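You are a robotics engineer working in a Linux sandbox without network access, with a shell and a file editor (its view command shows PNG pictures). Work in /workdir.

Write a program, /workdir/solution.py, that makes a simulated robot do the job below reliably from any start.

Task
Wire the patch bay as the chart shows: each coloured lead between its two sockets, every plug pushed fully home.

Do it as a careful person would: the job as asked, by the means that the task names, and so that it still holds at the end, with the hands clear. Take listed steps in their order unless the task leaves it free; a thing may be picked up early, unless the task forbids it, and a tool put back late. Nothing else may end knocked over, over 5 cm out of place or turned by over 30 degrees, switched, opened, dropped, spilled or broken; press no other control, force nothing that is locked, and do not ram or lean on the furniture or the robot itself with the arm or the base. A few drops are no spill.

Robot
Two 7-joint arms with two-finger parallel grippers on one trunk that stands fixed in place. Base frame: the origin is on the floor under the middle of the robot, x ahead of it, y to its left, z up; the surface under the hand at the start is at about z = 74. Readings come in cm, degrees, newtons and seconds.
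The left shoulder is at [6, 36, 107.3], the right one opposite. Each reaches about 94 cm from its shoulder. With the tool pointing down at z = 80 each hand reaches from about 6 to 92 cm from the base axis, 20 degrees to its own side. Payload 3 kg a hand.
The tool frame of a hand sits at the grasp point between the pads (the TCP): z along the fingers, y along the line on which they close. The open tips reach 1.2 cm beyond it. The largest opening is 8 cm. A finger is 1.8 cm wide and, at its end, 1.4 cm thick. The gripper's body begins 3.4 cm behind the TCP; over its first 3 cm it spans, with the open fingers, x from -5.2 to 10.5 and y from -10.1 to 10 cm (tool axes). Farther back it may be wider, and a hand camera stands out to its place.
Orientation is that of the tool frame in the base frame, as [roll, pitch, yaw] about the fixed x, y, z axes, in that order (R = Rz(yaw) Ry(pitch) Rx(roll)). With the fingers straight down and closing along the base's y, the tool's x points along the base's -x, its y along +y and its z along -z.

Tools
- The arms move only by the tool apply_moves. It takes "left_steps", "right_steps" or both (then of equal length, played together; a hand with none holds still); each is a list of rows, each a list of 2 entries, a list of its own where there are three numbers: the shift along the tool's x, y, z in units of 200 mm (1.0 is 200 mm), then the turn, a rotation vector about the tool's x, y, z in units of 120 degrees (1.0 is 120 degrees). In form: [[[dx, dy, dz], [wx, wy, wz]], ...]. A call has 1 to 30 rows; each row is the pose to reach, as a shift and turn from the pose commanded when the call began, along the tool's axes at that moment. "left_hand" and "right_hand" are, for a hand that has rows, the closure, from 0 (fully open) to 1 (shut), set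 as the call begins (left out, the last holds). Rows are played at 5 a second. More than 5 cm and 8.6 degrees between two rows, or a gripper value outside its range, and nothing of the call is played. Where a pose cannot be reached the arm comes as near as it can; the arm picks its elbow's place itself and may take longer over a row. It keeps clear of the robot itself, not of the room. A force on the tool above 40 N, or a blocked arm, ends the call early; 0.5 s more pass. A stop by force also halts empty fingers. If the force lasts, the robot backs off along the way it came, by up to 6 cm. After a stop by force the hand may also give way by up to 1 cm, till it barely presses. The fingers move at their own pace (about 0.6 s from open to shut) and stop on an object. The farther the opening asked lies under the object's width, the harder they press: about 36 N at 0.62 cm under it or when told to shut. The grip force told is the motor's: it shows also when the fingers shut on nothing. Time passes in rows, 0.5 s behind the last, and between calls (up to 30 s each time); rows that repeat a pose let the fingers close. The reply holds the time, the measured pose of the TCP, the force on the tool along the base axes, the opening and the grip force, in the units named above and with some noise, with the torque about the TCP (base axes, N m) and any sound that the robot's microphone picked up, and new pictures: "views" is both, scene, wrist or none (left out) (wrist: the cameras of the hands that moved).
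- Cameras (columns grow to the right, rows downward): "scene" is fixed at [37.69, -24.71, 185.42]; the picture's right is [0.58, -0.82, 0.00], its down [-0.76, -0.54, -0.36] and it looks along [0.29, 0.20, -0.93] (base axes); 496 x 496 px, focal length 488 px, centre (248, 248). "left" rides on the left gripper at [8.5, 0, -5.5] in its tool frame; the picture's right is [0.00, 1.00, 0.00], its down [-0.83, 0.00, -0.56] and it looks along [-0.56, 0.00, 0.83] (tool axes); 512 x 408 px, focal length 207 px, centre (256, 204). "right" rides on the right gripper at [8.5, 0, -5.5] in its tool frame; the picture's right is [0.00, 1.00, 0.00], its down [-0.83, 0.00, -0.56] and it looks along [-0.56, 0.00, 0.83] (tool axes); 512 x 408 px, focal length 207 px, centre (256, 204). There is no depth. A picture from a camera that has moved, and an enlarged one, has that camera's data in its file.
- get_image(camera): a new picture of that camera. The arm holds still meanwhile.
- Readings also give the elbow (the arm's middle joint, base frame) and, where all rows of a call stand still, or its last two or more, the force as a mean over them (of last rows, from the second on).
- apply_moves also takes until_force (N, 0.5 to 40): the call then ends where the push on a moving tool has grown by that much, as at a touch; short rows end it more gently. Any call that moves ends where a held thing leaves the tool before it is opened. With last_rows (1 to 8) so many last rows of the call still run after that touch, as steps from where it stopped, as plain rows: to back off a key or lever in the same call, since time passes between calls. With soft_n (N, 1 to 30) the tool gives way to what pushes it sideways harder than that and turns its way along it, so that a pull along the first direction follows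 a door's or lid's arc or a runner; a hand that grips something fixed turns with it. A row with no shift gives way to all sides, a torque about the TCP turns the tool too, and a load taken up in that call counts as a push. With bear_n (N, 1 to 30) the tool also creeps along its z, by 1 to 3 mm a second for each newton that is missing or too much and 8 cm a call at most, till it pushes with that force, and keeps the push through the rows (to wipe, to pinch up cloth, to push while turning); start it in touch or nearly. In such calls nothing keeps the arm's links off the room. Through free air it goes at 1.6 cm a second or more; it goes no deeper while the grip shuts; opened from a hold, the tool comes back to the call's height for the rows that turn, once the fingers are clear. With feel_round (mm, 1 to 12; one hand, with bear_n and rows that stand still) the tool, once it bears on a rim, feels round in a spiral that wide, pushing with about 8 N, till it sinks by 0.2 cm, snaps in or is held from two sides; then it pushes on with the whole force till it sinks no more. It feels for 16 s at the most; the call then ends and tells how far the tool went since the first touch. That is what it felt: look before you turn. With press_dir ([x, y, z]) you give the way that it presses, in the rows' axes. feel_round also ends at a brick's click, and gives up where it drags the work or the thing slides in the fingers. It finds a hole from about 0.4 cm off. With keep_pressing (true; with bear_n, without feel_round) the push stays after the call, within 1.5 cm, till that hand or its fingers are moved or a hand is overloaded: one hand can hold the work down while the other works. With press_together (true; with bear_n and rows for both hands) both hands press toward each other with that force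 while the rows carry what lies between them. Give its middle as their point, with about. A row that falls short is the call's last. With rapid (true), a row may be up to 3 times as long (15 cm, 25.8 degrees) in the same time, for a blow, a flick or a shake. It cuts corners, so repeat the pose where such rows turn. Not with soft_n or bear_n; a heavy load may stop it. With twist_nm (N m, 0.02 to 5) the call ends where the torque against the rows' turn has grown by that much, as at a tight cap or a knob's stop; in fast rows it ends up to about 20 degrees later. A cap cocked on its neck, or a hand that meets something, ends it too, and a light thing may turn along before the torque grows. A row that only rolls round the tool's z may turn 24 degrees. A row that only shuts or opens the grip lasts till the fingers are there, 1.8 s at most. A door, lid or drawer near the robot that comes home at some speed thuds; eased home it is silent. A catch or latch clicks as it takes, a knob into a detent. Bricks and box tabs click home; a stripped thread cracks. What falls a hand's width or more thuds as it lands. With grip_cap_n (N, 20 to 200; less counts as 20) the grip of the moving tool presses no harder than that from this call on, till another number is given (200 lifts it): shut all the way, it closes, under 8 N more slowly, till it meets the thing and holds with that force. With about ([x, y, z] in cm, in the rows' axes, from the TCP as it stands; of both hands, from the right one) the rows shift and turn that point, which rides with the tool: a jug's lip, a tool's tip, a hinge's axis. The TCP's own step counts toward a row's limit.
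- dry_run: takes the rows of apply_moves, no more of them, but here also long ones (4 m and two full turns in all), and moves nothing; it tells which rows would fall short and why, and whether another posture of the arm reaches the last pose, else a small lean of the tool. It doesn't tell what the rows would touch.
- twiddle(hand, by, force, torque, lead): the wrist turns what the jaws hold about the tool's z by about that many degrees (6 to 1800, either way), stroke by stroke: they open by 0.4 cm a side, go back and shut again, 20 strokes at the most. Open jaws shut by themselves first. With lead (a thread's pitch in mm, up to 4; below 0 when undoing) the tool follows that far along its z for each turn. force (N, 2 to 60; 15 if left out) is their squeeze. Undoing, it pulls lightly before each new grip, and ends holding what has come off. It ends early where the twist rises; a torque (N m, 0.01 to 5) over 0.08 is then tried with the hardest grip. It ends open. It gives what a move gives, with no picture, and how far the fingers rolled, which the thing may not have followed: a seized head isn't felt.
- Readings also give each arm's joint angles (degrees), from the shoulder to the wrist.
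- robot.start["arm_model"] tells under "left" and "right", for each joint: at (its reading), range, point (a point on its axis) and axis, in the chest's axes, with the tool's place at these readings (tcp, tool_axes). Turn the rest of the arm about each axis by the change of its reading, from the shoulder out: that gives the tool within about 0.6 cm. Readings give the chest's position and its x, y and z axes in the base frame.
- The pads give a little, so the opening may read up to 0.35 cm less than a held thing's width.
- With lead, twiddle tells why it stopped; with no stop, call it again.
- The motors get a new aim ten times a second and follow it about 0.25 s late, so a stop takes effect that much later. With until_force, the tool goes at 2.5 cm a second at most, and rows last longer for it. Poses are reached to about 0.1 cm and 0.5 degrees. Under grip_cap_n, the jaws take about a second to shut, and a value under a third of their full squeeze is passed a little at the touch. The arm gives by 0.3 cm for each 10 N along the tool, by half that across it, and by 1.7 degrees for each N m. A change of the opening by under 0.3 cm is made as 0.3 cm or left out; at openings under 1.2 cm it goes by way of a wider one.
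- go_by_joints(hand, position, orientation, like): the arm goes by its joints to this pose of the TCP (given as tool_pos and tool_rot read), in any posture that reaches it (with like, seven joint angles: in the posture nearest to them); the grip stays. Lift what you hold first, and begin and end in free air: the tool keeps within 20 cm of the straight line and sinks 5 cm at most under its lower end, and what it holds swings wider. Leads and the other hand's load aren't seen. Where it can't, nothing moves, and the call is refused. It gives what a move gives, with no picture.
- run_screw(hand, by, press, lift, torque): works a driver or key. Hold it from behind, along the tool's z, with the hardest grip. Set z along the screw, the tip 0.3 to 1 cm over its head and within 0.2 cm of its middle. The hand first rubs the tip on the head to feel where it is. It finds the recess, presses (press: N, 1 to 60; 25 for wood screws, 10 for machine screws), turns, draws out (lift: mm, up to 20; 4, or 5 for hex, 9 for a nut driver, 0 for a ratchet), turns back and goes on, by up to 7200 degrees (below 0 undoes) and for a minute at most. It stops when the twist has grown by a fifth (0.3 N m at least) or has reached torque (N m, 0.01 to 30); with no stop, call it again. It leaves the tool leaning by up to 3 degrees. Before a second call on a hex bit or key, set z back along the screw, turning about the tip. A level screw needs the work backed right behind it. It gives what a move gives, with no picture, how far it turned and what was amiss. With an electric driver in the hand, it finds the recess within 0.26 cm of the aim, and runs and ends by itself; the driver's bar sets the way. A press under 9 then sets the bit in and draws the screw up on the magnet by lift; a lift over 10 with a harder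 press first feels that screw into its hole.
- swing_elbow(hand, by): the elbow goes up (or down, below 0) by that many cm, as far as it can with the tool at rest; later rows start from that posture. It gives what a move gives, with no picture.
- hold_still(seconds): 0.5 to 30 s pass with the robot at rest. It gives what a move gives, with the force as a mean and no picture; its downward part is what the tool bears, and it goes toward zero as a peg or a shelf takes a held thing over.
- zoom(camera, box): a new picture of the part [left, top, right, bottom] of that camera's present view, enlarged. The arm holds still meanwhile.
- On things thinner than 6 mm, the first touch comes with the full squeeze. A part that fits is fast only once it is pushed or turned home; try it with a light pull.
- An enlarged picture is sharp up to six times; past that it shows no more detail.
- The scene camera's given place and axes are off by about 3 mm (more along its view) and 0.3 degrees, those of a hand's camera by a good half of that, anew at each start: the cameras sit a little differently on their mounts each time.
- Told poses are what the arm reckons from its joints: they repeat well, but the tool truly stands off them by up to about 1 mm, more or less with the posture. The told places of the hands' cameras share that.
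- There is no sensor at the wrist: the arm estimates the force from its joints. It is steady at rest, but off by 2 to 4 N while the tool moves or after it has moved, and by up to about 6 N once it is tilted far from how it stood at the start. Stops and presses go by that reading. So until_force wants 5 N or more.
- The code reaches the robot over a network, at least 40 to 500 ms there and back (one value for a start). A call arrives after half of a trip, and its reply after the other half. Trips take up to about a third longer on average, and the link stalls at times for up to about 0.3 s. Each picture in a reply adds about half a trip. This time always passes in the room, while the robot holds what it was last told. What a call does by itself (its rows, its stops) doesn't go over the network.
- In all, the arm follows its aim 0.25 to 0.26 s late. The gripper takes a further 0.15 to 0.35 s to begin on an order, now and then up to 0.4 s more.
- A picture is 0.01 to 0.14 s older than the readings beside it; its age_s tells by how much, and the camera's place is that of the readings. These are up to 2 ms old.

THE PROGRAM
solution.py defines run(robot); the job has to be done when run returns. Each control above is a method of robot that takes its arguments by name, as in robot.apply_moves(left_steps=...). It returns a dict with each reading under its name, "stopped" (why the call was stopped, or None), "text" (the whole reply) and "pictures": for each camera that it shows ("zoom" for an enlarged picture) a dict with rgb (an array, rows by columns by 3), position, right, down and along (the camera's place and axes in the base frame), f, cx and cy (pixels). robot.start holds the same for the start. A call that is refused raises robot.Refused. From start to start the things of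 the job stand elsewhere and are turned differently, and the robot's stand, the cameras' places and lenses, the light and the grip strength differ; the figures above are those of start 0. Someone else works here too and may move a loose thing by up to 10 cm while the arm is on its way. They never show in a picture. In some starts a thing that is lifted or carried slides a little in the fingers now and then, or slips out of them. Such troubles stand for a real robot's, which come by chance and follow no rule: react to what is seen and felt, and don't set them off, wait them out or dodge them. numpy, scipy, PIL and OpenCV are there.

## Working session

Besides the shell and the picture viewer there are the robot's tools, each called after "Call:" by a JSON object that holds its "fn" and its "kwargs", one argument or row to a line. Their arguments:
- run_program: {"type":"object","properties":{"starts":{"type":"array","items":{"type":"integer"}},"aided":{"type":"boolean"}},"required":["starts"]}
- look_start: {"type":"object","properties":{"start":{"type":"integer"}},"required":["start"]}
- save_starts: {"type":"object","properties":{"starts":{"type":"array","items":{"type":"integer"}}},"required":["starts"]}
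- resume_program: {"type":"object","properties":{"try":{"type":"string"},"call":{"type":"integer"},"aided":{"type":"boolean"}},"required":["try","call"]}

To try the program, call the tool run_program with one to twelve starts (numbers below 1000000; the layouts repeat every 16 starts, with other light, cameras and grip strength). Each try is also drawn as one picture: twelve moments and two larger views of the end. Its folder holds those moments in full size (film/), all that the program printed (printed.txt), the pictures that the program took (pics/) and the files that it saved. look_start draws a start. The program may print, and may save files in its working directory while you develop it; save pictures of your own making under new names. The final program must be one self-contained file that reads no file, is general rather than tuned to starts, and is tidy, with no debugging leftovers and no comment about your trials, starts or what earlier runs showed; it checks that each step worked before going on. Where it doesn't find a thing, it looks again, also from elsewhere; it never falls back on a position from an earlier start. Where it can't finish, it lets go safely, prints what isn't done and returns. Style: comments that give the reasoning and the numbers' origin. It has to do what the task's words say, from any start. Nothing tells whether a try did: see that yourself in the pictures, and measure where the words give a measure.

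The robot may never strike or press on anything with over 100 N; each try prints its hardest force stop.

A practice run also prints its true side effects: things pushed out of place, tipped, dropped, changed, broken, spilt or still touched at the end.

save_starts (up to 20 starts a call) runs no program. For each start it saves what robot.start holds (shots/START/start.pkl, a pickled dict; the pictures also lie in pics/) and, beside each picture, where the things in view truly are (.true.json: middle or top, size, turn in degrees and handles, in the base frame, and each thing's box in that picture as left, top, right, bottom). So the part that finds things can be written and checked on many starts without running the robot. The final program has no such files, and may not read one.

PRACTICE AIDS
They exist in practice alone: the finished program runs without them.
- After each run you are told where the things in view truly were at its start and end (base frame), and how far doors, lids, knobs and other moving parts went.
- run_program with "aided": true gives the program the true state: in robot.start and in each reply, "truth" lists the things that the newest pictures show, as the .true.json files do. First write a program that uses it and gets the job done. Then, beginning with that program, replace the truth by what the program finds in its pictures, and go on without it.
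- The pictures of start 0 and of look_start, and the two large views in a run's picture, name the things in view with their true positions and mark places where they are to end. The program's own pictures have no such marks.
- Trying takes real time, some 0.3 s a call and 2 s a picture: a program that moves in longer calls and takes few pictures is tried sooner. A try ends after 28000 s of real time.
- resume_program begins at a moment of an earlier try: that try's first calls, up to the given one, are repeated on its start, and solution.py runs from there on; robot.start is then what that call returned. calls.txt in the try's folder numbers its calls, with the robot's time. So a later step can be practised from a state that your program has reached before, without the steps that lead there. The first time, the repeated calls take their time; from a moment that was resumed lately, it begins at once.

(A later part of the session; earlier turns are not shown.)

```bash
cd /workdir && cat src/10_geom.py src/20_view.py src/60_arms.py
```

```text
"""Wire a patch bay as its chart shows, with two arms.

A plug lies flat but has to go in upright, and the hand is too bulky to work
sideways over the panel.  So one hand (the giver) lifts each plug by its pin and
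passes it to the other (the taker), which holds the barrel end-on and pushes it
home.  Units are cm, degrees and newtons, in the base frame unless said otherwise.
"""
import collections
import contextlib
import copy
import itertools
import statistics

import cv2
import numpy as np
from scipy.optimize import least_squares
from scipy.spatial.transform import Rotation

UP = np.array([0.0, 0.0, 1.0])
TABLE = 74.0                    # height of the work top, as given

# The plug, measured in close pictures.  Places along it count from the middle
# of the coloured barrel, positive toward the pin.
BARREL_HALF, BARREL_R = 1.55, 0.7
PIN_TIP, PIN_R = 4.55, 0.32
BOOT_END, BOOT_R = -2.75, 0.4
SEATED_TOP = 3.24               # the barrel's rear end above the panel, when the plug is fully home

# The bay, measured likewise.  Its frame lies on the panel, midway between the
# sockets, with x toward the back row and y toward socket 1.
COLUMNS, PITCH, ROW_X = 7, 4.08, 4.0
BAY_HALF = np.array([8.1, 16.0])
BAY_HEIGHT, CHEEK = 4.9, 0.2    # the panel above the table, the cheeks above the panel
FRONT, BACK = -1, 1


def unit(v):
    v = np.asarray(v, float)
    return v / np.linalg.norm(v, axis=-1, keepdims=True)


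def turn(axis, degrees):
    return Rotation.from_euler(axis, degrees, degrees=True).as_matrix()


def heading(degrees):
    """Level unit vectors at these bearings."""
    a = np.radians(degrees)
    return np.stack([np.cos(a), np.sin(a), np.zeros_like(a)], -1)


def bearing(v):
    return np.degrees(np.arctan2(v[1], v[0]))


def wrap(degrees):
    return (degrees + 180.0) % 360.0 - 180.0


def ramp(x, low, high):
    return np.clip((x - low) / (high - low), 0.0, 1.0)


def grid(*axes):
    """All combinations of the given values, one to a row."""
    return np.stack(np.meshgrid(*axes, indexing="ij"), -1).reshape(-1, len(axes))


def distance(points, others):
    """Least level distance between two sets of points."""
    return np.linalg.norm((points[:, None] - others)[..., :2], axis=2).min()


class Trouble(Exception):
    """A step did not work; the hands are made safe and it is tried afresh."""


# ---------------------------------------------------------------- pictures

# Colours are told by the tint (log R/G, log B/G), which shadows hardly change.
# For each lead: the tint's direction and its tolerance (degrees), and the strengths
# between which it begins and ends to count.  Wood is a weak orange.
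HUES = {"red": (-10, 20, 0.3, 0.85), "orange": (-57, 15, 0.3, 0.9), "yellow": (-84, 13, 0.3, 0.85),
        "green": (-138, 35, 0.15, 0.55), "blue": (138, 35, 0.15, 0.45), "purple": (57, 35, 0.15, 0.5)}


class View:
    """One picture with its camera."""

    def __init__(self, picture):
        self.eye = np.array(picture["position"], float)
        self.axes = np.array([picture[k] for k in ("right", "down", "along")], float)
        self.f = float(picture["f"])
        self.centre = np.array([picture["cx"], picture["cy"]]) - 0.5
        self.grey = picture["rgb"].astype(np.float32).mean(2)
        # The 8 keeps the grain of dark parts from counting as colour.
        log = np.log(cv2.GaussianBlur(picture["rgb"].astype(np.float32), (0, 0), 0.8) + 8)
        self.light = log.mean(2)
        self.tint = (log[..., [0, 2]] - log[..., [1]]).astype(np.float32)
        self.strength = np.linalg.norm(self.tint, axis=2)
        self.hue = np.degrees(np.arctan2(self.tint[..., 1], self.tint[..., 0]))

    def corrected(self, error):
        """The same picture from a camera that sits off by a shift and a turn in its own axes."""
        view = copy.copy(self)
        view.eye = self.eye + error[:3] @ self.axes
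        view.axes = Rotation.from_rotvec(np.radians(error[3:])).as_matrix() @ self.axes
        return view

    def pixel(self, points):
        d = (points - self.eye) @ self.axes.T
        return self.centre + self.f * d[..., :2] / np.maximum(d[..., 2:], 0.1)

    def ray(self, pixels):
        flat = (np.asarray(pixels, float) - self.centre) / self.f
        return flat @ self.axes[:2] + self.axes[2]

    def at_height(self, pixels, z):
        ray = self.ray(pixels)
        return self.eye + ray * (z - self.eye[2]) / ray[..., 2:]

    def scale(self, point):
        """Pixels to the cm at that point."""
        return self.f / max((point - self.eye) @ self.axes[2], 1.0)

    def shows(self, points, margin=0):
        uv = self.pixel(points)
        size = np.array(self.grey.shape[::-1])
        return ((uv >= margin) & (uv <= size - 1 - margin)).all(-1)

    def sample(self, image, points):
        """Values of an image of this view at a table (rows x columns) of points."""
        uv = self.pixel(points).astype(np.float32)
        return cv2.remap(image, uv, None, cv2.INTER_LINEAR, borderMode=cv2.BORDER_REPLICATE)

    def paint(self, colour):
        """How strongly each pixel has the colour, from 0 to 1."""
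        hue, tolerance, weak, full = HUES[colour]
        match = 1 - ramp(np.abs(wrap(self.hue - hue)), 0.75 * tolerance, 1.4 * tolerance)
        return (match * ramp(self.strength, weak, full)).astype(np.float32)


# ----------------------------------------------------------------- the arms

HANDS = ("left", "right")
SIDE = {"left": 1, "right": -1}
OTHER = {"left": "right", "right": "left"}
DOWN = np.diag([-1.0, 1.0, -1.0])       # fingers down, camera on the robot's side
ROW_SHIFT, ROW_TURN = 4.6, 8.2          # just inside what one row may do
# From the arm's model: the wrist lies behind the TCP and beside the tool's axis, and
# the arm reaches from the shoulder to the wrist (less 0.5 cm, so as not to be dead straight).
WRIST_BEHIND, WRIST_ASIDE, ARM = 20.7, 8.8, 71.4


def hand_pose(position, yaw=0.0, pitch=0.0, roll=0.0):
    """A hand's pose: TCP, yaw about the vertical from DOWN, then pitch and roll in tool axes."""
    return np.array([*position, yaw, pitch, roll], float)


def tool_axes(pose):
    return turn("z", pose[3]) @ DOWN @ turn("y", pose[4]) @ turn("x", pose[5])


def shifted(pose, shift):
    return pose + np.r_[shift, 0, 0, 0]


def at_height(pose, z):
    return shifted(pose, (z - pose[2]) * UP)


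class Arms:
    """Moves the hands through poses in the base frame, and takes their cameras' pictures."""

    def __init__(self, robot):
        self.robot = robot
        self.now = dict(robot.start)
        self.yaw = {hand: 0.0 for hand in HANDS}        # last aim, to count whole turns
        self.camera_error = {hand: np.zeros(6) for hand in HANDS}
        self.first_view = {hand: View(robot.start["pictures"][hand]) for hand in HANDS}
        self.first_pose = {hand: self.pose(hand) for hand in HANDS}
        chest = np.array(robot.start["chest position"])
        self.shoulder = {hand: chest + robot.start["arm_model"][hand]["point"][0] for hand in HANDS}

    def call(self, name, **arguments):
        try:
            reply = getattr(self.robot, name)(**arguments)
        except self.robot.Refused as refusal:
            raise Trouble(f"{name} was refused: {refusal}") from None
        self.now.update(reply)
        TRACE(self, name, arguments, reply)  #DBG
        return reply

    def pose(self, hand):
        axes = turn("xyz", self.now[hand + "_tool_rot"])
        yaw, pitch, roll = Rotation.from_matrix(DOWN @ axes).as_euler("ZYX", degrees=True)
        return hand_pose(self.now[hand + "_tool_pos"], self.yaw[hand] + wrap(-yaw - self.yaw[hand]), pitch, roll)

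    def width(self, hand):
        return self.now[hand + "_gripper_width"]

    def stretch(self, hand, point):
        """Level distance from the shoulder."""
        return np.linalg.norm((point[:3] - self.shoulder[hand])[:2])

    def reachable(self, hand, pose):
        """The pose, drawn toward the shoulder if need be: a row out of reach would cut its call short."""
        wrist = pose[:3] - WRIST_BEHIND * tool_axes(pose)[:, 2] - self.shoulder[hand]
        excess = np.linalg.norm(wrist[:2]) - WRIST_ASIDE - np.sqrt(ARM ** 2 - wrist[2] ** 2)
        return shifted(pose, -max(excess, 0) * heading(bearing(wrist)))

    def yaw_for(self, hand, point, direction):
        """The yaw that lays tool x along a direction, and the degrees of wrist travel left there."""
        # The last joint turns 164 degrees each way from a middle that lies 45 degrees off the arm's bearing.
        middle = bearing(point - self.shoulder[hand]) - 45 * SIDE[hand]
        off = wrap(bearing(direction) - 180 - middle)
        return middle + off, 164 - abs(off)

    def play(self, rows, openings=None, **options):
        """One call of apply_moves with these poses as its rows."""
        arguments = {hand + "_hand": 1 - width / 8 for hand, width in (openings or {}).items()}
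        for hand, poses in rows.items():
            start = self.pose(hand)
            back = tool_axes(start).T
            arguments[hand + "_steps"] = [
                [(back @ (pose - start)[:3] / 20).tolist(),
                 (np.degrees(Rotation.from_matrix(back @ tool_axes(pose)).as_rotvec()) / 120).tolist()]
                for pose in poses]
            self.yaw[hand] = poses[-1][3]
        return self.call("apply_moves", **arguments, **options)

    def move(self, paths, step=ROW_SHIFT, openings=None, **options):
        """Take each hand through its list of poses, leg by leg in step with the other.

        A stop is a Trouble, unless a touch was asked for: then it gives True.
        """
        last = {hand: self.pose(hand) for hand in paths}
        rows = {hand: [] for hand in paths}
        for leg in range(max(map(len, paths.values()))):
            goals = {hand: self.reachable(hand, path[min(leg, len(path) - 1)]) for hand, path in paths.items()}
            changes = [goals[hand] - last[hand] for hand in paths]
            count = max(max(np.linalg.norm(d[:3]) / step, (np.hypot(d[3], d[4]) + abs(d[5])) / ROW_TURN)
                        for d in changes)
            for hand in paths:
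                rows[hand] += list(np.linspace(last[hand], goals[hand], int(count + 0.97) + 1)[1:])
            last = goals
        # One row at rest lets the arm settle for a picture.  21 rows stay under half a turn.
        rows = {hand: rows[hand] + [last[hand]] for hand in paths}
        total = len(rows[next(iter(paths))])
        for part in np.array_split(np.arange(total), -(-total // 21)):
            stop = self.play({hand: [rows[hand][i] for i in part] for hand in paths}, openings, **options)["stopped"]
            if stop and "until_force" in options:
                return True
            if stop:
                raise Trouble(stop)
        return False

    def arrive(self, hand, pose):
        """Make sure that the hand is where it was sent."""
        miss = self.pose(hand) - pose
        if np.linalg.norm(miss[:3]) > 0.5 or np.abs(miss[3:]).max() > 2.5:
            raise Trouble(f"the {hand} hand fell short by {np.round(miss, 1)}")

    def joints(self, hand):
        return np.array(self.now[hand + "_joint angles"])

    def force(self, hand):
        return np.array(self.now[hand + "_force"])

    def go_by_joints(self, hand, pose, like):
        angles = Rotation.from_matrix(tool_axes(pose)).as_euler("xyz", degrees=True)
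        reply = self.call("go_by_joints", hand=hand, position=pose[:3].tolist(), orientation=angles.tolist(), like=like)
        self.yaw[hand] = pose[3]
        if reply["stopped"]:
            raise Trouble(reply["stopped"])

    def grip(self, hand, width):
        self.play({hand: [self.pose(hand)]}, {hand: width})

    def look(self, hand, target=None, radius=None):
        """A picture by the hand's camera, enlarged to radius cm around a target if one is given."""
        if target is None:
            picture = self.call("get_image", camera=hand)["pictures"][hand]
        else:
            # The camera rides with the tool, so carry the target back to the first picture's pose.
            pose, first, view = self.pose(hand), self.first_pose[hand], self.first_view[hand]
            point = first[:3] + tool_axes(first) @ tool_axes(pose).T @ (target - pose[:3])
            size = np.array(view.grey.shape[::-1])
            half = size / 2 * np.clip(radius * view.scale(point) / (size[1] / 2), 1 / 6, 0.98)
            middle = np.clip(view.pixel(point), half, size - half)
            box = np.r_[middle - half, middle + half].astype(int).tolist()
            picture = self.call("zoom", camera=hand, box=box)["pictures"]["zoom"]
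        return View(picture).corrected(self.camera_error[hand])
```

```bash
cd /workdir && cat src/30_bay.py src/40_chart.py; cat dbg.py res.py e32.py e33.py
```

```text
# ----------------------------------------------------------------- the bay

MAP_PX = 10                     # pixels to the cm in flattened pictures of the panel
PATCH = 13                      # half the side of a landmark's patch: a ring and its margin


class Bay:
    """Pose of the bay: x, y, z of its origin, then yaw and the two small tilts."""

    def __init__(self, pose):
        self.pose = np.array(pose, float)
        self.origin, self.yaw = self.pose[:3], self.pose[3]
        self.axes = turn("zyx", self.pose[3:])

    def world(self, xy):
        return self.origin + np.asarray(xy, float) @ self.axes[:, :2].T

    def local(self, points):
        return (points - self.origin) @ self.axes

    def socket(self, socket):
        return self.world(socket_place(socket))

    def gap(self, points):
        """Level distance of points from the bay's outline, negative inside."""
        over = np.abs(self.local(points)[..., :2]) - BAY_HALF
        return np.linalg.norm(np.maximum(over, 0), axis=-1) + np.minimum(over.max(-1), 0)

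    def outward(self, point):
        """Normal of the side that is nearest to a point."""
        place = self.local(point)[:2]
        side = (np.abs(place) - BAY_HALF).argmax()
        return np.sign(place[side]) * self.axes[:, side]

    def flatten(self, view, half):
        """The view as seen square to the panel, half[0] x half[1] cm to each side."""
        x, y = (np.arange(-n, n + 1) / MAP_PX for n in np.round(np.array(half) * MAP_PX))
        points = self.world(grid(x, y)).reshape(len(x), len(y), 3)
        return view.sample(view.grey, points), view.shows(points)


def socket_place(socket):
    row, column = socket
    return np.array([row * ROW_X, ((COLUMNS + 1) / 2 - column) * PITCH])


def ring_marks():
    """Landmarks (place, patch) for the sockets: bright rings from 0.35 to 0.93 cm."""
    r = np.hypot(*np.mgrid[-PATCH:PATCH + 1, -PATCH:PATCH + 1]) / MAP_PX
    ring = (ramp(r, 0.25, 0.45) - ramp(r, 0.83, 1.03)).astype(np.float32)
    return [(socket_place((row, column)), ring)
            for row in (FRONT, BACK) for column in range(1, COLUMNS + 1)]


def print_marks(view, bay):
    """Landmarks cut from the panel's lettering; they stay in sight when plugs hide the rings."""
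    half = np.array([8.5, 15.0])
    flat, _ = bay.flatten(view, half)
    marks = []
    for place in grid([-6.4, -1.6, 1.6, 6.3], (np.arange(COLUMNS) - (COLUMNS - 1) / 2) * PITCH):
        i, j = np.round((place + half) * MAP_PX).astype(int)
        patch = flat[i - PATCH + 3:i + PATCH - 2, j - PATCH:j + PATCH + 1]
        # Bare panel and the dividing line don't fix a place along the row.
        if np.abs(np.diff(patch, axis=1)).mean() > 0.05 * patch.mean():
            marks.append((np.array([i, j]) / MAP_PX - half, patch))
    return marks


def mark_matches(view, bay, marks, reach):
    """For each landmark, its match at all shifts up to reach (cm) from where bay puts it."""
    half = BAY_HALF + reach + 1.0
    flat, seen = bay.flatten(view, half)
    n = int(round(reach * MAP_PX))
    flat = np.where(seen, flat, flat[seen].mean() if seen.any() else 0).astype(np.float32)
    maps = []
    for place, patch in marks:
        i, j = np.round((place + half) * MAP_PX).astype(int)
        h, w = np.array(patch.shape) // 2 + n
        part = flat[i - h:i + h + 1, j - w:j + w + 1]
        # A faint fixed grain keeps featureless parts from matching by rounding errors.
        grain = np.indices(part.shape).sum(0) % 2
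        maps.append(cv2.matchTemplate(part + 4 * grain.astype(np.float32), patch,
                                      cv2.TM_CCOEFF_NORMED))
    return np.array(maps)


def sight_marks(view, bay, marks, reach):
    """Places on the panel and pixels of the landmarks that show near where bay puts them."""
    places, pixels = [], []
    for (place, _), match in zip(marks, mark_matches(view, bay, marks, reach)):
        peak = np.array(np.unravel_index(match.argmax(), match.shape))
        if match.max() > 0.68 and 0 < peak.min() and peak.max() < len(match) - 1:
            weight = np.maximum(match - match.max() + 0.15, 0)
            shift = (np.indices(match.shape) * weight).sum((1, 2)) / weight.sum() - len(match) // 2
            places.append(place)
            pixels.append(view.pixel(bay.world(place + shift / MAP_PX)))
    return np.array(places), np.array(pixels)


def mark_errors(view, bay, places, pixels):
    """Misfit of sighted landmarks, in units of the 0.03 cm to which they can be found."""
    return (view.pixel(bay.world(places)) - pixels) / view.scale(bay.origin) / 0.03


def unrest(pose):
    """How unlikely a bay's height and tilt are: a cord under it lifts it by 0.4 cm, or 1.5 degrees."""
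    return np.r_[(pose[2] - TABLE - BAY_HEIGHT - 0.1) / 0.2, pose[4:] / 0.8]


def refine_bay(view, bay, marks):
    """Fit the pose to the landmarks found near their places; also gives how many agree."""
    for reach in (0.9, 0.4):
        sighted = sight_marks(view, bay, marks, reach)
        if len(sighted[0]) < 4:
            return bay, 0
        fit = least_squares(lambda pose: np.r_[mark_errors(view, Bay(pose), *sighted).ravel(), unrest(pose)],
                            bay.pose, loss="soft_l1")
        bay = Bay(fit.x)
    return bay, int((np.linalg.norm(mark_errors(view, bay, *sighted), axis=1) < 4).sum())


def search_bay(view, near, marks):
    """Look for the bay within 16 cm and 30 degrees of a guess: the landmarks vote."""
    votes = []
    for change in np.arange(-30, 31, 3):
        guess = Bay([*near.origin[:2], TABLE + BAY_HEIGHT, near.yaw + change, 0, 0])
        match = ramp(mark_matches(view, guess, marks, 16.0), 0.4, 0.8)
        total = sum(cv2.dilate(m, np.ones((5, 5))) for m in match)
        i, j = np.unravel_index(total.argmax(), total.shape)
        shift = (np.array([i, j]) - len(total) // 2) / MAP_PX
        votes.append((total.max(), Bay([*guess.world(shift), guess.yaw, 0, 0])))
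    votes.sort(key=lambda vote: -vote[0])
    return max((refine_bay(view, bay, marks) for _, bay in votes[:3]), key=lambda fit: fit[1])


def calibrate(views, bay):
    """Mounting errors of the hand cameras and the bay's pose, from views [(hand, view)] of the rings.

    The cameras sit up to 0.5 cm off their told places, while a socket forgives 0.15.
    Seen from differently turned hands, the rings agree only for the true mounting.
    Also gives the median misfit of the worst view, which is large if the bay moved meanwhile.
    """
    sights = []
    for hand, view in views:
        sighted = sight_marks(view, bay, ring_marks(), 1.3)
        if len(sighted[0]) >= 4:
            sights.append((hand, view, sighted))
    hands = sorted({hand for hand, _ in views})
    if any(sum(hand == sight[0] for sight in sights) < 2 for hand in hands):
        return {}, bay, np.inf
    spread = np.array([0.12, 0.12, 0.3, 0.15, 0.15, 0.15])      # as given for the cameras

    def parts(x):
        errors = dict(zip(hands, x[6:].reshape(-1, 6)))
        return errors, [mark_errors(view.corrected(errors[hand]), Bay(x[:6]), *sighted)
                        for hand, view, sighted in sights]

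    def misfit(x):
        # The marks of one view share the arm's own error, so together they count as about two.
        marks = [error.ravel() * np.sqrt(2 / len(error)) for error in parts(x)[1]]
        return np.concatenate(marks + [unrest(x[:6]), x[6:] / np.tile(spread, len(hands))])

    x = least_squares(misfit, np.r_[bay.pose, np.zeros(6 * len(hands))], loss="soft_l1").x
    errors, marks = parts(x)
    say('calib', [(len(m), np.round(m.mean(0) * .03, 2).tolist()) for m in marks])  #DBG
    return errors, Bay(x[:6]), 0.03 * max(np.median(np.linalg.norm(m, axis=1)) for m in marks)


# --------------------------------------------------------------- the chart

DISC_R = 1.15                   # radius of the chart's discs


def chart_place(bay):
    """About where the middle of the chart's diagram stands: behind and above the bay."""
    return bay.world([23.0, 0.0]) + 8.0 * UP


def chart_discs(view, radius):
    """Centres (pixels) of round blots of about that radius on white paper."""
    size = 2 * int(2.2 * radius) + 1
    paper = cv2.morphologyEx(view.light, cv2.MORPH_CLOSE, np.ones((size, size)))
    ink = (view.light < paper - 0.25) | (view.strength > 0.35)
    depth = cv2.distanceTransform(ink.astype(np.uint8), cv2.DIST_L2, 5)
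    depth = cv2.GaussianBlur(depth, (0, 0), 0.15 * radius)
    peaks = depth == cv2.dilate(depth, np.ones((int(1.5 * radius) | 1,) * 2))
    around = heading(np.arange(0, 360, 15))[:, :2]
    discs = []
    for row, column in np.argwhere(peaks & (depth > 0.35 * radius) & (depth < 1.4 * radius)):
        here = np.array([column, row], float)
        u, v = np.clip(here + 2.1 * depth[row, column] * around, 0,
                       np.array(ink.shape[::-1]) - 1).astype(int).T
        # Only the disc's own line may leave it.
        if ink[v, u].mean() < 0.4 and all(np.linalg.norm(here - d) > radius for d in discs):
            discs.append(here)
    return np.array(discs)


def read_chart(view, bay):
    """The chart as {colour: [socket, socket]}, or None if it isn't wholly in view."""
    radius = DISC_R * view.scale(chart_place(bay))
    discs = chart_discs(view, radius)
    rows = []
    for first, last in itertools.combinations(discs, 2):
        along = unit(last - first)
        offset = discs - first
        row = discs[np.abs(offset @ [along[1], -along[0]]) < 0.45 * radius]
        row = row[(row - first) @ along > -1]
        row = row[(row - last) @ along < 1]
        if len(row) == COLUMNS:
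            row = row[np.argsort(row @ along)]
            steps = np.log(np.diff(row @ along))
            if np.abs(np.diff(steps)).max() < 0.3:
                rows.append(row)
    if len(rows) != 2:
        return None
    # The upper row stands for the outputs at the back; both count from the robot's left.
    rows.sort(key=lambda row: unit(view.ray(row))[:, 2].mean())
    chart = {}
    for name, row in zip((FRONT, BACK), rows):
        rays = view.ray(row)
        if np.cross(rays[0], rays[-1])[2] > 0:
            row = row[::-1]
        for column, (u, v) in enumerate(row.astype(int), 1):
            tint = np.median(view.tint[v - 1:v + 2, u - 1:u + 2].reshape(-1, 2), 0)
            if np.linalg.norm(tint) > 0.3:
                colour = min(HUES, key=lambda c: abs(wrap(bearing(tint) - HUES[c][0])))
                chart.setdefault(colour, []).append((name, column))
    return chart if chart and all(len(ends) == 2 for ends in chart.values()) else None


import pickle
np.set_printoptions(precision=2, suppress=True, linewidth=200)
CLOCK = [0, 0.0]
def say(*a):
    with open('log.txt', 'a') as f: print('[%d %.0fs]' % tuple(CLOCK), *a, file=f)
def TRACE(arms, name, arguments, reply):
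    CLOCK[:] = CLOCK[0] + 1, arms.now['time']
    with open('trace.txt', 'a') as f:
        line = '[%d %.1fs] %s' % (*CLOCK, name[:5])
        for h in HANDS:
            if h + '_steps' in arguments or arguments.get('hand') == h:
                line += ' | %s %s w%.2f F%s J%s' % (h[0], arms.pose(h).round(1).tolist(), arms.width(h), np.round(arms.now[h + '_force']).astype(int).tolist(), np.round(arms.now[h + '_joint angles']).astype(int).tolist())
        extra = [l for l in reply['text'].split('\n') if l and not l.startswith(('left_', 'right_', 'chest', 'time'))]
        print(line, ' / '.join(extra)[:200] if name not in ('zoom', 'get_image') else '', file=f)
    for key, p in reply.get('pictures', {}).items():
        cv2.imwrite('c%03d_%s.jpg' % (CLOCK[0], key), p['rgb'][..., ::-1], [1, 92])
        pickle.dump({'pic': {k: v for k, v in p.items() if k != 'rgb'}, 'pose': {h: arms.pose(h) for h in HANDS}, 'err': arms.camera_error, 'camera': arguments.get('camera')}, open('c%03d.pkl' % CLOCK[0], 'wb'))
def SNAP(job, hand):
    if job.arms.width(hand) > 1.37 or job.arms.width(hand) < 1.2:
        job.arms.look(hand); job.arms.look(OTHER[hand])
def SNAP2(job, hand):
    job.arms.look(hand)
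def HOOK(job, colour):
    pickle.dump((job.bay.pose, job.marks, job.seated), open('final.pkl', 'wb'))
    say('END', len(job.seated))

def revive(robot, run, bay=None):
    """A Job for a resumed try."""
    from PIL import Image
    d = '/workdir/runs/' + run + '/'
    job = Job.__new__(Job); arms = job.arms = Arms.__new__(Arms)
    arms.robot = robot; arms.now = dict(robot.start); arms.yaw = {h: 0.0 for h in HANDS}
    arms.first_view, arms.first_pose = {}, {}
    for h, n in (('left', 2), ('right', 3)):
        s = pickle.load(open(d + 'c%03d.pkl' % n, 'rb')); s['pic']['rgb'] = np.array(Image.open(d + 'c%03d_%s.jpg' % (n, h)))
        arms.first_view[h] = View(s['pic']); arms.first_pose[h] = s['pose'][h]
    arms.camera_error = pickle.load(open(d + 'c011.pkl', 'rb'))['err']
    arms.shoulder = {h: np.array([6, 36 * SIDE[h], 107.3]) for h in HANDS}
    s = pickle.load(open(d + 'c011.pkl', 'rb')); s['pic']['rgb'] = np.array(Image.open(d + 'c011_zoom.jpg'))
    view = View(s['pic']).corrected(arms.camera_error['left'])
    job.bay, _ = search_bay(view, Bay([*(s['pose']['left'][:3] + [2, 0, -15]), 0, 0, 0]), ring_marks())
    job.marks = ring_marks() + print_marks(view, job.bay)
    job.chart = {'blue': [(-1, 1), (1, 2)], 'red': [(-1, 2), (1, 1)], 'green': [(-1, 3), (1, 4)], 'purple': [(-1, 4), (1, 6)], 'yellow': [(-1, 5), (1, 3)], 'orange': [(-1, 7), (1, 5)]}
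    job.loose = {c: [] for c in job.chart}; job.expected = {}; job.seated = {}; job.shunned = []; job.caught = set(); job.lifted = set(); job.holds = {}; job.proud = {}; job.wanted = None
    if not all(h + '_tool_pos' in arms.now for h in HANDS): arms.call('hold_still', seconds=0.5)
    return job
FAULTS = []
def due(job, stage, colour):
    if FAULTS and FAULTS[0][:2] == (stage, job.anchor(colour) is not None):
        f = FAULTS.pop(0); say('RECOVER inject', f); return f[2]
def fault(job, what, hand):
    if what == 'drop':
        job.arms.grip(hand, 2.0); job.arms.grip(hand, 0)
    if what: raise Trouble('injected ' + what)
_hang, _insert, _arrive, _over = Job.hang, Job.insert, Arms.arrive, Job.hand_over
def hang(self, hand, colour, plug):
    _hang(self, hand, colour, plug); fault(self, due(self, 'hang', colour), hand)
def insert(self, hand, colour, socket, spiral):
    fault(self, due(self, 'show', colour), hand)
    what = due(self, 'over', colour)
    if what:
        self.travel(hand, hand_pose(self.bay.socket(socket) + 12.5 * UP, self.bay.yaw)); fault(self, what, hand)
    return _insert(self, hand, colour, socket, spiral)
def hand_over(self, giver, colour, slant):
    fault(self, due(self, 'stage', colour), giver)
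    what = due(self, 'both', colour)
    if what:
        take = self.take
        def bad(hand, hold):
            take(hand, hold); self.take = take; fault(self, what, hand)
        self.take = bad
    return _over(self, giver, colour, slant)
Job.hang, Job.insert, Job.hand_over = hang, insert, hand_over
_run = run
def run(robot):
    if robot.start['right_tool_pos'][0] * 100 % 2 < 1:
        FAULTS[:] = [('show', False, 'raise'), ('show', True, 'raise'), ('hang', False, 'drop'), ('stage', True, 'drop'), ('over', False, 'drop'), ('both', True, 'raise'), ('both', False, 'raise'), ('over', True, 'drop')]
    else:
        FAULTS[:] = [('stage', False, 'drop'), ('over', True, 'drop'), ('over', False, 'drop'), ('show', True, 'drop'), ('show', False, 'drop'), ('over', True, 'raise'), ('over', False, 'raise'), ('over', True, 'drop')]
    say(FAULTS)
    _run(robot)
def run(robot):
    job = revive(robot, '038_start54')
    arms = job.arms
    def pics(tag):
        p = arms.call('get_image', camera='left')
        say(tag, CLOCK[0], arms.pose('left'), arms.force('left'), [t['centre'] for t in p.get('truth', []) if t['name'] == 'yellow plug'])
    low = arms.pose('left')
    arms.grip('left', 8); pics('open')
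    arms.move({'left': [shifted(low, 6 * UP)]}); pics('up6')
    top = hand_pose([*low[:2], 90])
    arms.move({'left': [top]}); pics('up')
    for r in (30, 55, -30, -55):
        arms.move({'left': [top + [0,0,0,0,0,r]]}); pics('roll %d' % r)
    arms.move({'left': [top]}); pics('end')
```

```bash
cd /workdir && cat src/50_plug.py
```

```text
# ---------------------------------------------------------------- the plugs

class PlugGauge:
    """Rates how well a plug of one colour, at many trial poses at once, fits one view."""

    def __init__(self, view, colour, near, edge):
        self.view, self.edge = view, edge       # edge: how far in and out of an outline to compare
        blur = max(0.5 * edge * view.scale(near), 0.5)
        layers = np.dstack([view.paint(colour), 0.6 * view.light, view.tint])
        self.layers = cv2.GaussianBlur(layers, (0, 0), blur)

    def probe(self, centre, axis, along, across):
        """The layers at places along and across each trial plug, as seen from the camera."""
        side = unit(np.cross(axis, centre - self.view.eye))
        along, across = np.broadcast_arrays(along, across)
        points = (centre[:, None] + along[..., None] * axis[:, None]
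                  + across[..., None] * side[:, None])
        return self.view.sample(self.layers, points)

    def strip(self, centre, axis, start, end, across):
        return self.probe(centre, axis, np.linspace(start, end, 6), across).mean(1)

    def side(self, centre, axis, sign, start=-1.3):
        """Fall of the colour across one side of the barrel."""
        inner, outer = (self.strip(centre, axis, start, 1.3, sign * (BARREL_R + d))
                        for d in (-self.edge, self.edge))
        return (inner - outer)[:, 0]

    def end(self, centre, axis, sign):
        """Fall of the colour across the barrel's front (1) or rear (-1) end."""
        # Seen at a slant an end is a half ellipse; the nearer is notched by the pin or boot.
        cosine = sign * (unit(centre - self.view.eye) * axis).sum(1, keepdims=True)
        slant = cosine / np.sqrt(np.maximum(1 - cosine ** 2, 0.05))
        middle = slant * np.where(slant > 0, BARREL_R, PIN_R if sign > 0 else BOOT_R)
        corner = np.abs(slant) * np.sqrt(BARREL_R ** 2 - 0.5 ** 2)
        outline = BARREL_HALF + np.hstack([corner, middle, corner])
        inner, outer = (self.probe(centre, axis, sign * (outline + d), np.array([-0.5, 0, 0.5]))
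                        for d in (-1.3 * self.edge, 1.3 * self.edge))
        return (inner - outer)[..., 0].mean(1)

    def pin(self, centre, axis):
        """Contrast of any kind along the pin's two sides: it mirrors what is around it."""
        steps = [np.linalg.norm((self.strip(centre, axis, 2.3, 4.2, sign * (PIN_R - self.edge))
                                 - self.strip(centre, axis, 2.3, 4.2, sign * (PIN_R + self.edge)))[:, 1:],
                                axis=1) for sign in (-1, 1)]
        return np.tanh(2.5 * np.array(steps)).mean(0)

    def boot(self, centre, axis):
        """How much darker the boot is than the barrel."""
        barrel = self.strip(centre, axis, -1.0, 1.0, 0.0)
        return np.tanh(2.5 * (barrel - self.strip(centre, axis, -2.1, -2.5, 0.0))[:, 1])

    def bare(self, centre, axis):
        """How much less of the colour the pin has than the barrel; a cord has as much."""
        barrel = self.strip(centre, axis, -1.0, 1.0, 0.0)[:, 0]
        pin = [self.strip(centre, axis, 2.8, 4.0, across)[:, 0] for across in (-0.25, 0.0, 0.25)]
        return barrel - np.max(pin, 0)

    def outline(self, centre, axis):
        return np.array([part(centre, axis, sign) for part in (self.side, self.end) for sign in (1, -1)])

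    def whole(self, centre, axis):
        return (self.outline(centre, axis).mean(0) + 0.15 * self.pin(centre, axis)
                + 0.15 * self.boot(centre, axis) + 0.15 * self.bare(centre, axis))

    def verdict(self, centre, axis):
        """Low if any one part of a plug is missing: the geometric mean of all parts."""
        parts = np.vstack([self.outline(centre, axis), self.pin(centre, axis),
                           self.boot(centre, axis), self.bare(centre, axis)])
        self.parts = parts.ravel()  #DBG
        return np.exp(np.log(np.clip(parts, 0.01, 0.7)).mean(0))


def climb(rate, start, steps, rounds=9):
    """Maximum of a function of many rows at once, by a shrinking pattern search."""
    best, steps = np.array(start, float), np.array(steps, float)
    pattern = grid(*[(-1.0, 0.0, 1.0)] * len(best))
    for _ in range(rounds):
        trials = best + pattern * steps
        best = trials[rate(trials).argmax()]
        steps *= 0.72
    return best


def plug_line(pose):
    """Barrel centres and pin directions of poses: x, y, z, bearing and rise of the pin."""
    rise = np.radians(pose[:, 4:])
    return pose[:, :3], np.cos(rise) * heading(pose[:, 3]) + np.sin(rise) * UP


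class Plug:
    def __init__(self, pose, rating):
        self.pose, self.rating = pose, rating
        self.centre, self.axis = (v[0] for v in plug_line(pose[None]))

    def points(self, start=BOOT_END, end=PIN_TIP):
        return self.centre + np.arange(start, end, 0.5)[:, None] * self.axis

    def apart(self, other):
        return np.linalg.norm(self.centre - other.centre)

    def cord(self):
        """About where its half of a lead that lies doubled up runs: 16 cm straight on."""
        return self.points(BOOT_END - 16, BOOT_END)

    def clearance(self, points):
        """How far points that come from above stay from the plug's surface, negative inside."""
        along = np.clip((points - self.centre) @ self.axis, BOOT_END, PIN_TIP)
        radius = np.where(np.abs(along) < BARREL_HALF + 0.2, BARREL_R, BOOT_R)
        offset = points - self.centre - along[:, None] * self.axis
        offset[:, 2] = np.maximum(offset[:, 2], 0)
        return np.linalg.norm(offset, axis=1) - radius


def barrel_blobs(view, colour, near):
    """Pixels where a patch thicker than a cord has more of the colour than its surroundings."""
    scale = view.scale(near)
    paint = cv2.GaussianBlur(view.paint(colour), (0, 0), 0.12 * scale)

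    def opened(cm):
        size = (int(cm * scale) | 1,) * 2
        return cv2.morphologyEx(paint, cv2.MORPH_OPEN, cv2.getStructuringElement(cv2.MORPH_ELLIPSE, size))

    lump = cv2.GaussianBlur(opened(0.7) - opened(2.8), (0, 0), 0.5 * scale)
    peaks = (lump == cv2.dilate(lump, np.ones((int(2.5 * scale) | 1,) * 2))) & (lump > 0.12)
    rows, columns = np.nonzero(peaks)
    order = np.argsort(-lump[rows, columns])[:10]
    return np.column_stack([columns, rows])[order]


def find_plugs(view, colour, near, height=TABLE + BARREL_R):
    """Plugs of that colour that lie flat with their axis at that height, the clearest first."""
    gauge = PlugGauge(view, colour, near, 0.22)
    shifts = np.arange(-0.75, 0.8, 0.25)
    plugs = []
    for pixel in barrel_blobs(view, colour, near):
        if view.ray(pixel)[2] > -0.3:
            continue
        x, y, z = view.at_height(pixel, height)
        trials = grid(x + shifts, y + shifts, [z], np.arange(0, 360, 8), [0])
        pose = trials[gauge.whole(*plug_line(trials)).argmax()]
        pose = climb(lambda p: gauge.whole(*plug_line(np.insert(p, [2, 3], [z, 0], 1))),
                     pose[[0, 1, 3]], [0.12, 0.12, 4])
        pose = np.insert(pose, [2, 3], [z, 0])
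        line = plug_line(pose[None])
        plug = Plug(pose, gauge.verdict(*line)[0])
        plug.parts = gauge.parts  #DBG
        plugs.append(plug)
    return sorted(plugs, key=lambda plug: -plug.rating)


def fix_plug(wide, close, colour, plug):
    """Full pose of a plug found in the wide view, from that and a close view from elsewhere."""
    gauges = [PlugGauge(wide, colour, plug.centre, 0.2), PlugGauge(close, colour, plug.centre, 0.15)]

    def rate(poses):
        centre, axis = plug_line(poses)
        lowest = centre[:, 2] + np.minimum(PIN_TIP * axis[:, 2] - PIN_R, -BARREL_HALF * np.abs(axis[:, 2]) - BARREL_R)
        return (sum(gauge.whole(centre, axis) for gauge in gauges)
                - 0.5 * np.maximum(TABLE - 0.1 - lowest, 0) - 0.0005 * np.abs(poses[:, 4]))

    # Its height is open so far: try all along the wide view's line of sight.
    pixel = wide.pixel(plug.centre)
    trials = np.array([[*wide.at_height(pixel, z), plug.pose[3] + swing, rise] for z, swing, rise in
                       grid(np.arange(TABLE + 0.3, TABLE + 9, 0.15), [-10, -5, 0, 5, 10], np.arange(-45, 31, 7.5))])
    pose = climb(rate, trials[rate(trials).argmax()], [0.15, 0.15, 0.15, 3, 5], 11)
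    return Plug(pose, gauges[1].verdict(*plug_line(pose[None]))[0])


def outline_points(pieces):
    """Rows (along, across, normal along, normal across) on both halves of straight pieces of outline."""
    rows = []
    for start, end, count in pieces:
        along, across = unit(np.subtract(end, start))
        rows += [[a, sign * c, -across, sign * along] for a, c in np.linspace(start, end, count) for sign in (1, -1)]
    return np.array(rows)


# What shows of a plug beside the fingers, when they hold its pin and when they hold its barrel.
REAR_OUTLINE = outline_points([((-2.5, 0.28), (-1.8, 0.38), 3), ((-BARREL_HALF, 0.55), (-BARREL_HALF, 0.6), 2),
                               ((-1.35, BARREL_R), (1.35, BARREL_R), 8), ((BARREL_HALF, 0.6), (BARREL_HALF, 0.45), 2)])
FRONT_OUTLINE = outline_points([((0.55, BARREL_R), (1.35, BARREL_R), 4), ((BARREL_HALF, 0.6), (BARREL_HALF, 0.45), 2),
                                ((1.9, PIN_R), (4.2, PIN_R), 8), ((PIN_TIP, 0.15), (PIN_TIP, 0.05), 2)])


def held_plug(view, colour, position, axes, by_pin):
    """Barrel centre, pin direction (both in tool axes) and rating of a plug seen from the side.

    The pads keep it in the plane between them.  A trial pose is the axis' distance from
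    the TCP, the barrel's place along that axis, and the angle from tool x toward tool z.
    """
    outline = REAR_OUTLINE if by_pin else FRONT_OUTLINE

    def line(poses):
        angle = np.radians(poses[:, 2:])
        axis = np.cos(angle) * [1, 0, 0] + np.sin(angle) * [0, 0, 1]
        return poses[:, :1] * np.cross(axis, [0, 1, 0]) + poses[:, 1:2] * axis, axis

    def rate(gauge, poses):
        centre, axis = line(poses)
        inner, outer, beyond = (
            gauge.probe(position + centre @ axes.T, axis @ axes.T, *(outline[:, :2] + out * outline[:, 2:]).T)
            for out in gauge.edge * np.array([-1, 1, 3]))
        # Any step counts alike, or the pin's glint would outweigh its outline; outside all is even.
        step, unevenness = (np.tanh(np.linalg.norm((a - b)[..., 1:], axis=2) / 0.12)
                            for a, b in ((inner, outer), (outer, beyond)))
        barrel = np.abs(outline[:, 0]) <= BARREL_HALF
        # Only the barrel has the colour: elsewhere it is the cord, crossing in front.
        step *= np.where(barrel, 1, 1 - inner[..., 0])
        return (0.7 * (step - 0.7 * unevenness).mean(1) + 0.3 * (inner - outer)[:, barrel, 0].mean(1)
                - 0.002 * np.abs(poses[:, 2] - (0 if by_pin else 90)))

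    if by_pin:
        trials = grid(np.arange(-1.0, 1.5, 0.15), np.arange(-5.2, -0.5, 0.15), np.arange(-105, 61, 4))
    else:
        trials = grid(np.arange(-1.2, 1.3, 0.15), np.arange(0.2, 3.2, 0.15), np.arange(45, 136, 3))
    rough, fine = (PlugGauge(view, colour, position, edge) for edge in (0.14, 0.07))
    ratings = np.concatenate([rate(rough, part) for part in np.array_split(trials, 4)])
    pose = climb(lambda poses: rate(fine, poses), trials[ratings.argmax()], [0.06, 0.06, 1.5])
    centre, axis = line(pose[None])
    say('held', pose, rate(fine, pose[None]))  #DBG
    return centre[0], axis[0], rate(fine, pose[None])[0]


def barrel_top(view, bay, colour, socket):
    """Height over the panel of the edge between a standing plug's barrel and boot; None if it is hidden."""
    mouth, up = bay.socket(socket), bay.axes[:, 2]
    gauge = PlugGauge(view, colour, mouth, 0.08)
    heights = np.arange(SEATED_TOP - 0.4, SEATED_TOP + 3.0, 0.02)
    # The edge that shows is the near side of the boot's foot.
    toward = view.eye - mouth
    edge = mouth + BOOT_R * unit(toward - (toward @ up) * up) + heights[:, None] * up

    def layers(start, end, aside):
        axis = np.tile(up, (len(edge), 1))
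        return np.array([gauge.probe(edge, axis, np.linspace(start, end, 4), across)
                         for across in (-aside, 0, aside)])

    barrel, boot = layers(-0.7, -0.1, 0.3), layers(0.15, 0.7, 0.15)
    coloured = barrel[..., 0].mean(2).min(0) - boot[..., 0].mean(2).max(0)
    plain = np.maximum(coloured, 0) * ramp(barrel[1, :, :, 1].mean(1) - boot[1, :, :, 1].max(1), 0.0, 0.3)
    step = (layers(-0.1, -0.02, 0.15) - layers(0.02, 0.1, 0.15))[..., 1].mean((0, 2))
    best = (plain * step).argmax()
    return heights[best] if plain[best] > 0.3 else None


def cord_entry(view, colour, plug, bay):
    """Where the plug's cord runs under the bay, if it seems to."""
    paint = cv2.GaussianBlur(view.paint(colour), (0, 0), 0.7)
    corners = (BAY_HALF + 0.45) * np.array([[-1, -1], [-1, 1], [1, 1], [1, -1], [-1, -1]])
    touches = []
    for start, end in zip(corners, corners[1:]):
        foot = bay.world(np.linspace(start, end, int(np.linalg.norm(end - start) / 0.1)))
        foot[:, 2] = TABLE + 0.2
        # The foot of a face that is turned away is hidden by the bay itself.
        if (view.eye - foot[0]) @ (bay.world((start + end) / 2) - bay.origin) > 0:
            strength = view.sample(paint, foot[None])[0]
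            touches += list(foot[(strength > np.percentile(strength, 25) + 0.3) & view.shows(foot)])
    boot = plug.centre + BOOT_END * plug.axis
    touches = sorted((p for p in touches if (p - boot) @ plug.axis < 0 and np.linalg.norm(p - boot) < 22),
                     key=lambda p: np.linalg.norm(p - boot))
    if not touches:
        return None
    # Of the lead's two halves, this plug's is the one more in line with it.
    entry = min(touches, key=lambda p: np.linalg.norm(p - boot) + 3 * abs(np.cross(p - boot, plug.axis)[2]))
    # It may run along the foot for a while: then it goes under at the far end of that run.
    for point in touches:
        if np.linalg.norm(point - entry) < 0.6 and np.linalg.norm(point - boot) > np.linalg.norm(entry - boot):
            entry = point
    return entry
```

```bash
cd /workdir && sed -n 580,612p src/70_job.py; cp -r src src_v6; cat ed.py lg.sh; ls runs | tail -20
```

```text
        return upright

    # ---- plugging in

    def nearer_hand(self, socket):
        return min(HANDS, key=lambda hand: self.arms.stretch(hand, self.bay.socket(socket)))

    def can_plug(self, hand, socket):
        return hand == self.nearer_hand(socket) or self.arms.stretch(hand, self.bay.socket(socket)) <= REACH

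    def slant(self, hand, socket):
        """The pitch that keeps the wrist 1.5 cm within reach.  Past 10 degrees the camera would sit on a plug."""
        excess = self.arms.stretch(hand, self.bay.socket(socket)) - (ARM + WRIST_ASIDE - 1.5)
        return -np.clip(np.degrees(excess / WRIST_BEHIND), 0, 10)

    def insert(self, hand, colour, socket, spiral):
        """Push the plug into the socket and let go; gives whether it found the socket."""
        arms = self.arms
        centre, axis = self.measure_hold(hand, colour)
        pitch = np.degrees(np.arctan2(axis[2], axis[0])) - 90
        if not -17 < pitch < 15 or centre[2] < 0.3:
            raise Trouble(f"the {colour} plug has shifted in the fingers")
        tip = centre + PIN_TIP * axis

        def aim(height):
            pose = hand_pose(self.bay.socket(socket) + height * UP, self.bay.yaw, pitch)
            return shifted(pose, -tool_axes(pose) @ tip)

        def depth():
            pose = arms.pose(hand)
            return self.bay.socket(socket)[2] - (pose[:3] + tool_axes(pose) @ tip)[2]

        self.travel(hand, aim(7.0))
def edit(p, pairs):
    s=open(p).read()
    for a,b in pairs:
        assert s.count(a)==1,(s.count(a),a)
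        s=s.replace(a,b)
    open(p,'w').write(s)
#!/bin/bash
# lg.sh run : the unusual lines of a log
python - "$@" <<'PY'
import re, sys
for run in sys.argv[1:]:
    print('#####', run); last = None; shown = None; n = 0
    for l in open('runs/%s/log.txt' % run):
        l = l.rstrip(); odd = False
        if '=====' in l:
            odd = last is not None and l.split('=====')[1] == last.split('=====')[1]; last = l; n += 1
        elif re.search('TROUBLE|HOOKED|UNSAFE|GAVE|soft|False (stop|None)|touched True|RECOVER|CHECK|grip (barrel|cord)', l): odd = True
        elif ' took ' in l: odd = not 1.2 < float(l.split('took')[1].split()[0]) < 1.37
        elif ' feel ' in l: odd = not 2.9 < float(l.split('depth')[1].split()[0]) < 3.35
        elif ' held ' in l:
            v = [float(x) for x in re.findall(r'-?[\d.]+(?:e-?\d+)?', l.split('held')[1])]
            odd = v[3] < 0.35 or (abs(v[2] - 90) > 6 or abs(v[0]) > 0.5 or abs(v[1] - 1.2) > 0.4 if v[2] > 44 and v[1] > 0 else abs(v[2]) > 15 or abs(v[1] + 3) > 0.45)
        if odd:
            if shown != last and l != last: print(last)
            shown = last; print(l[:190])
    print('cycles', n)
PY
033_start79
034_start81
034_start86
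034_start90
034_start95
035_start80
035_start82
035_start83
035_start85
035_start89
035_start93
036_start80
037_start83
038_start12
038_start52
038_start54
038_start55
039_start54
040_start54
041_start54
```

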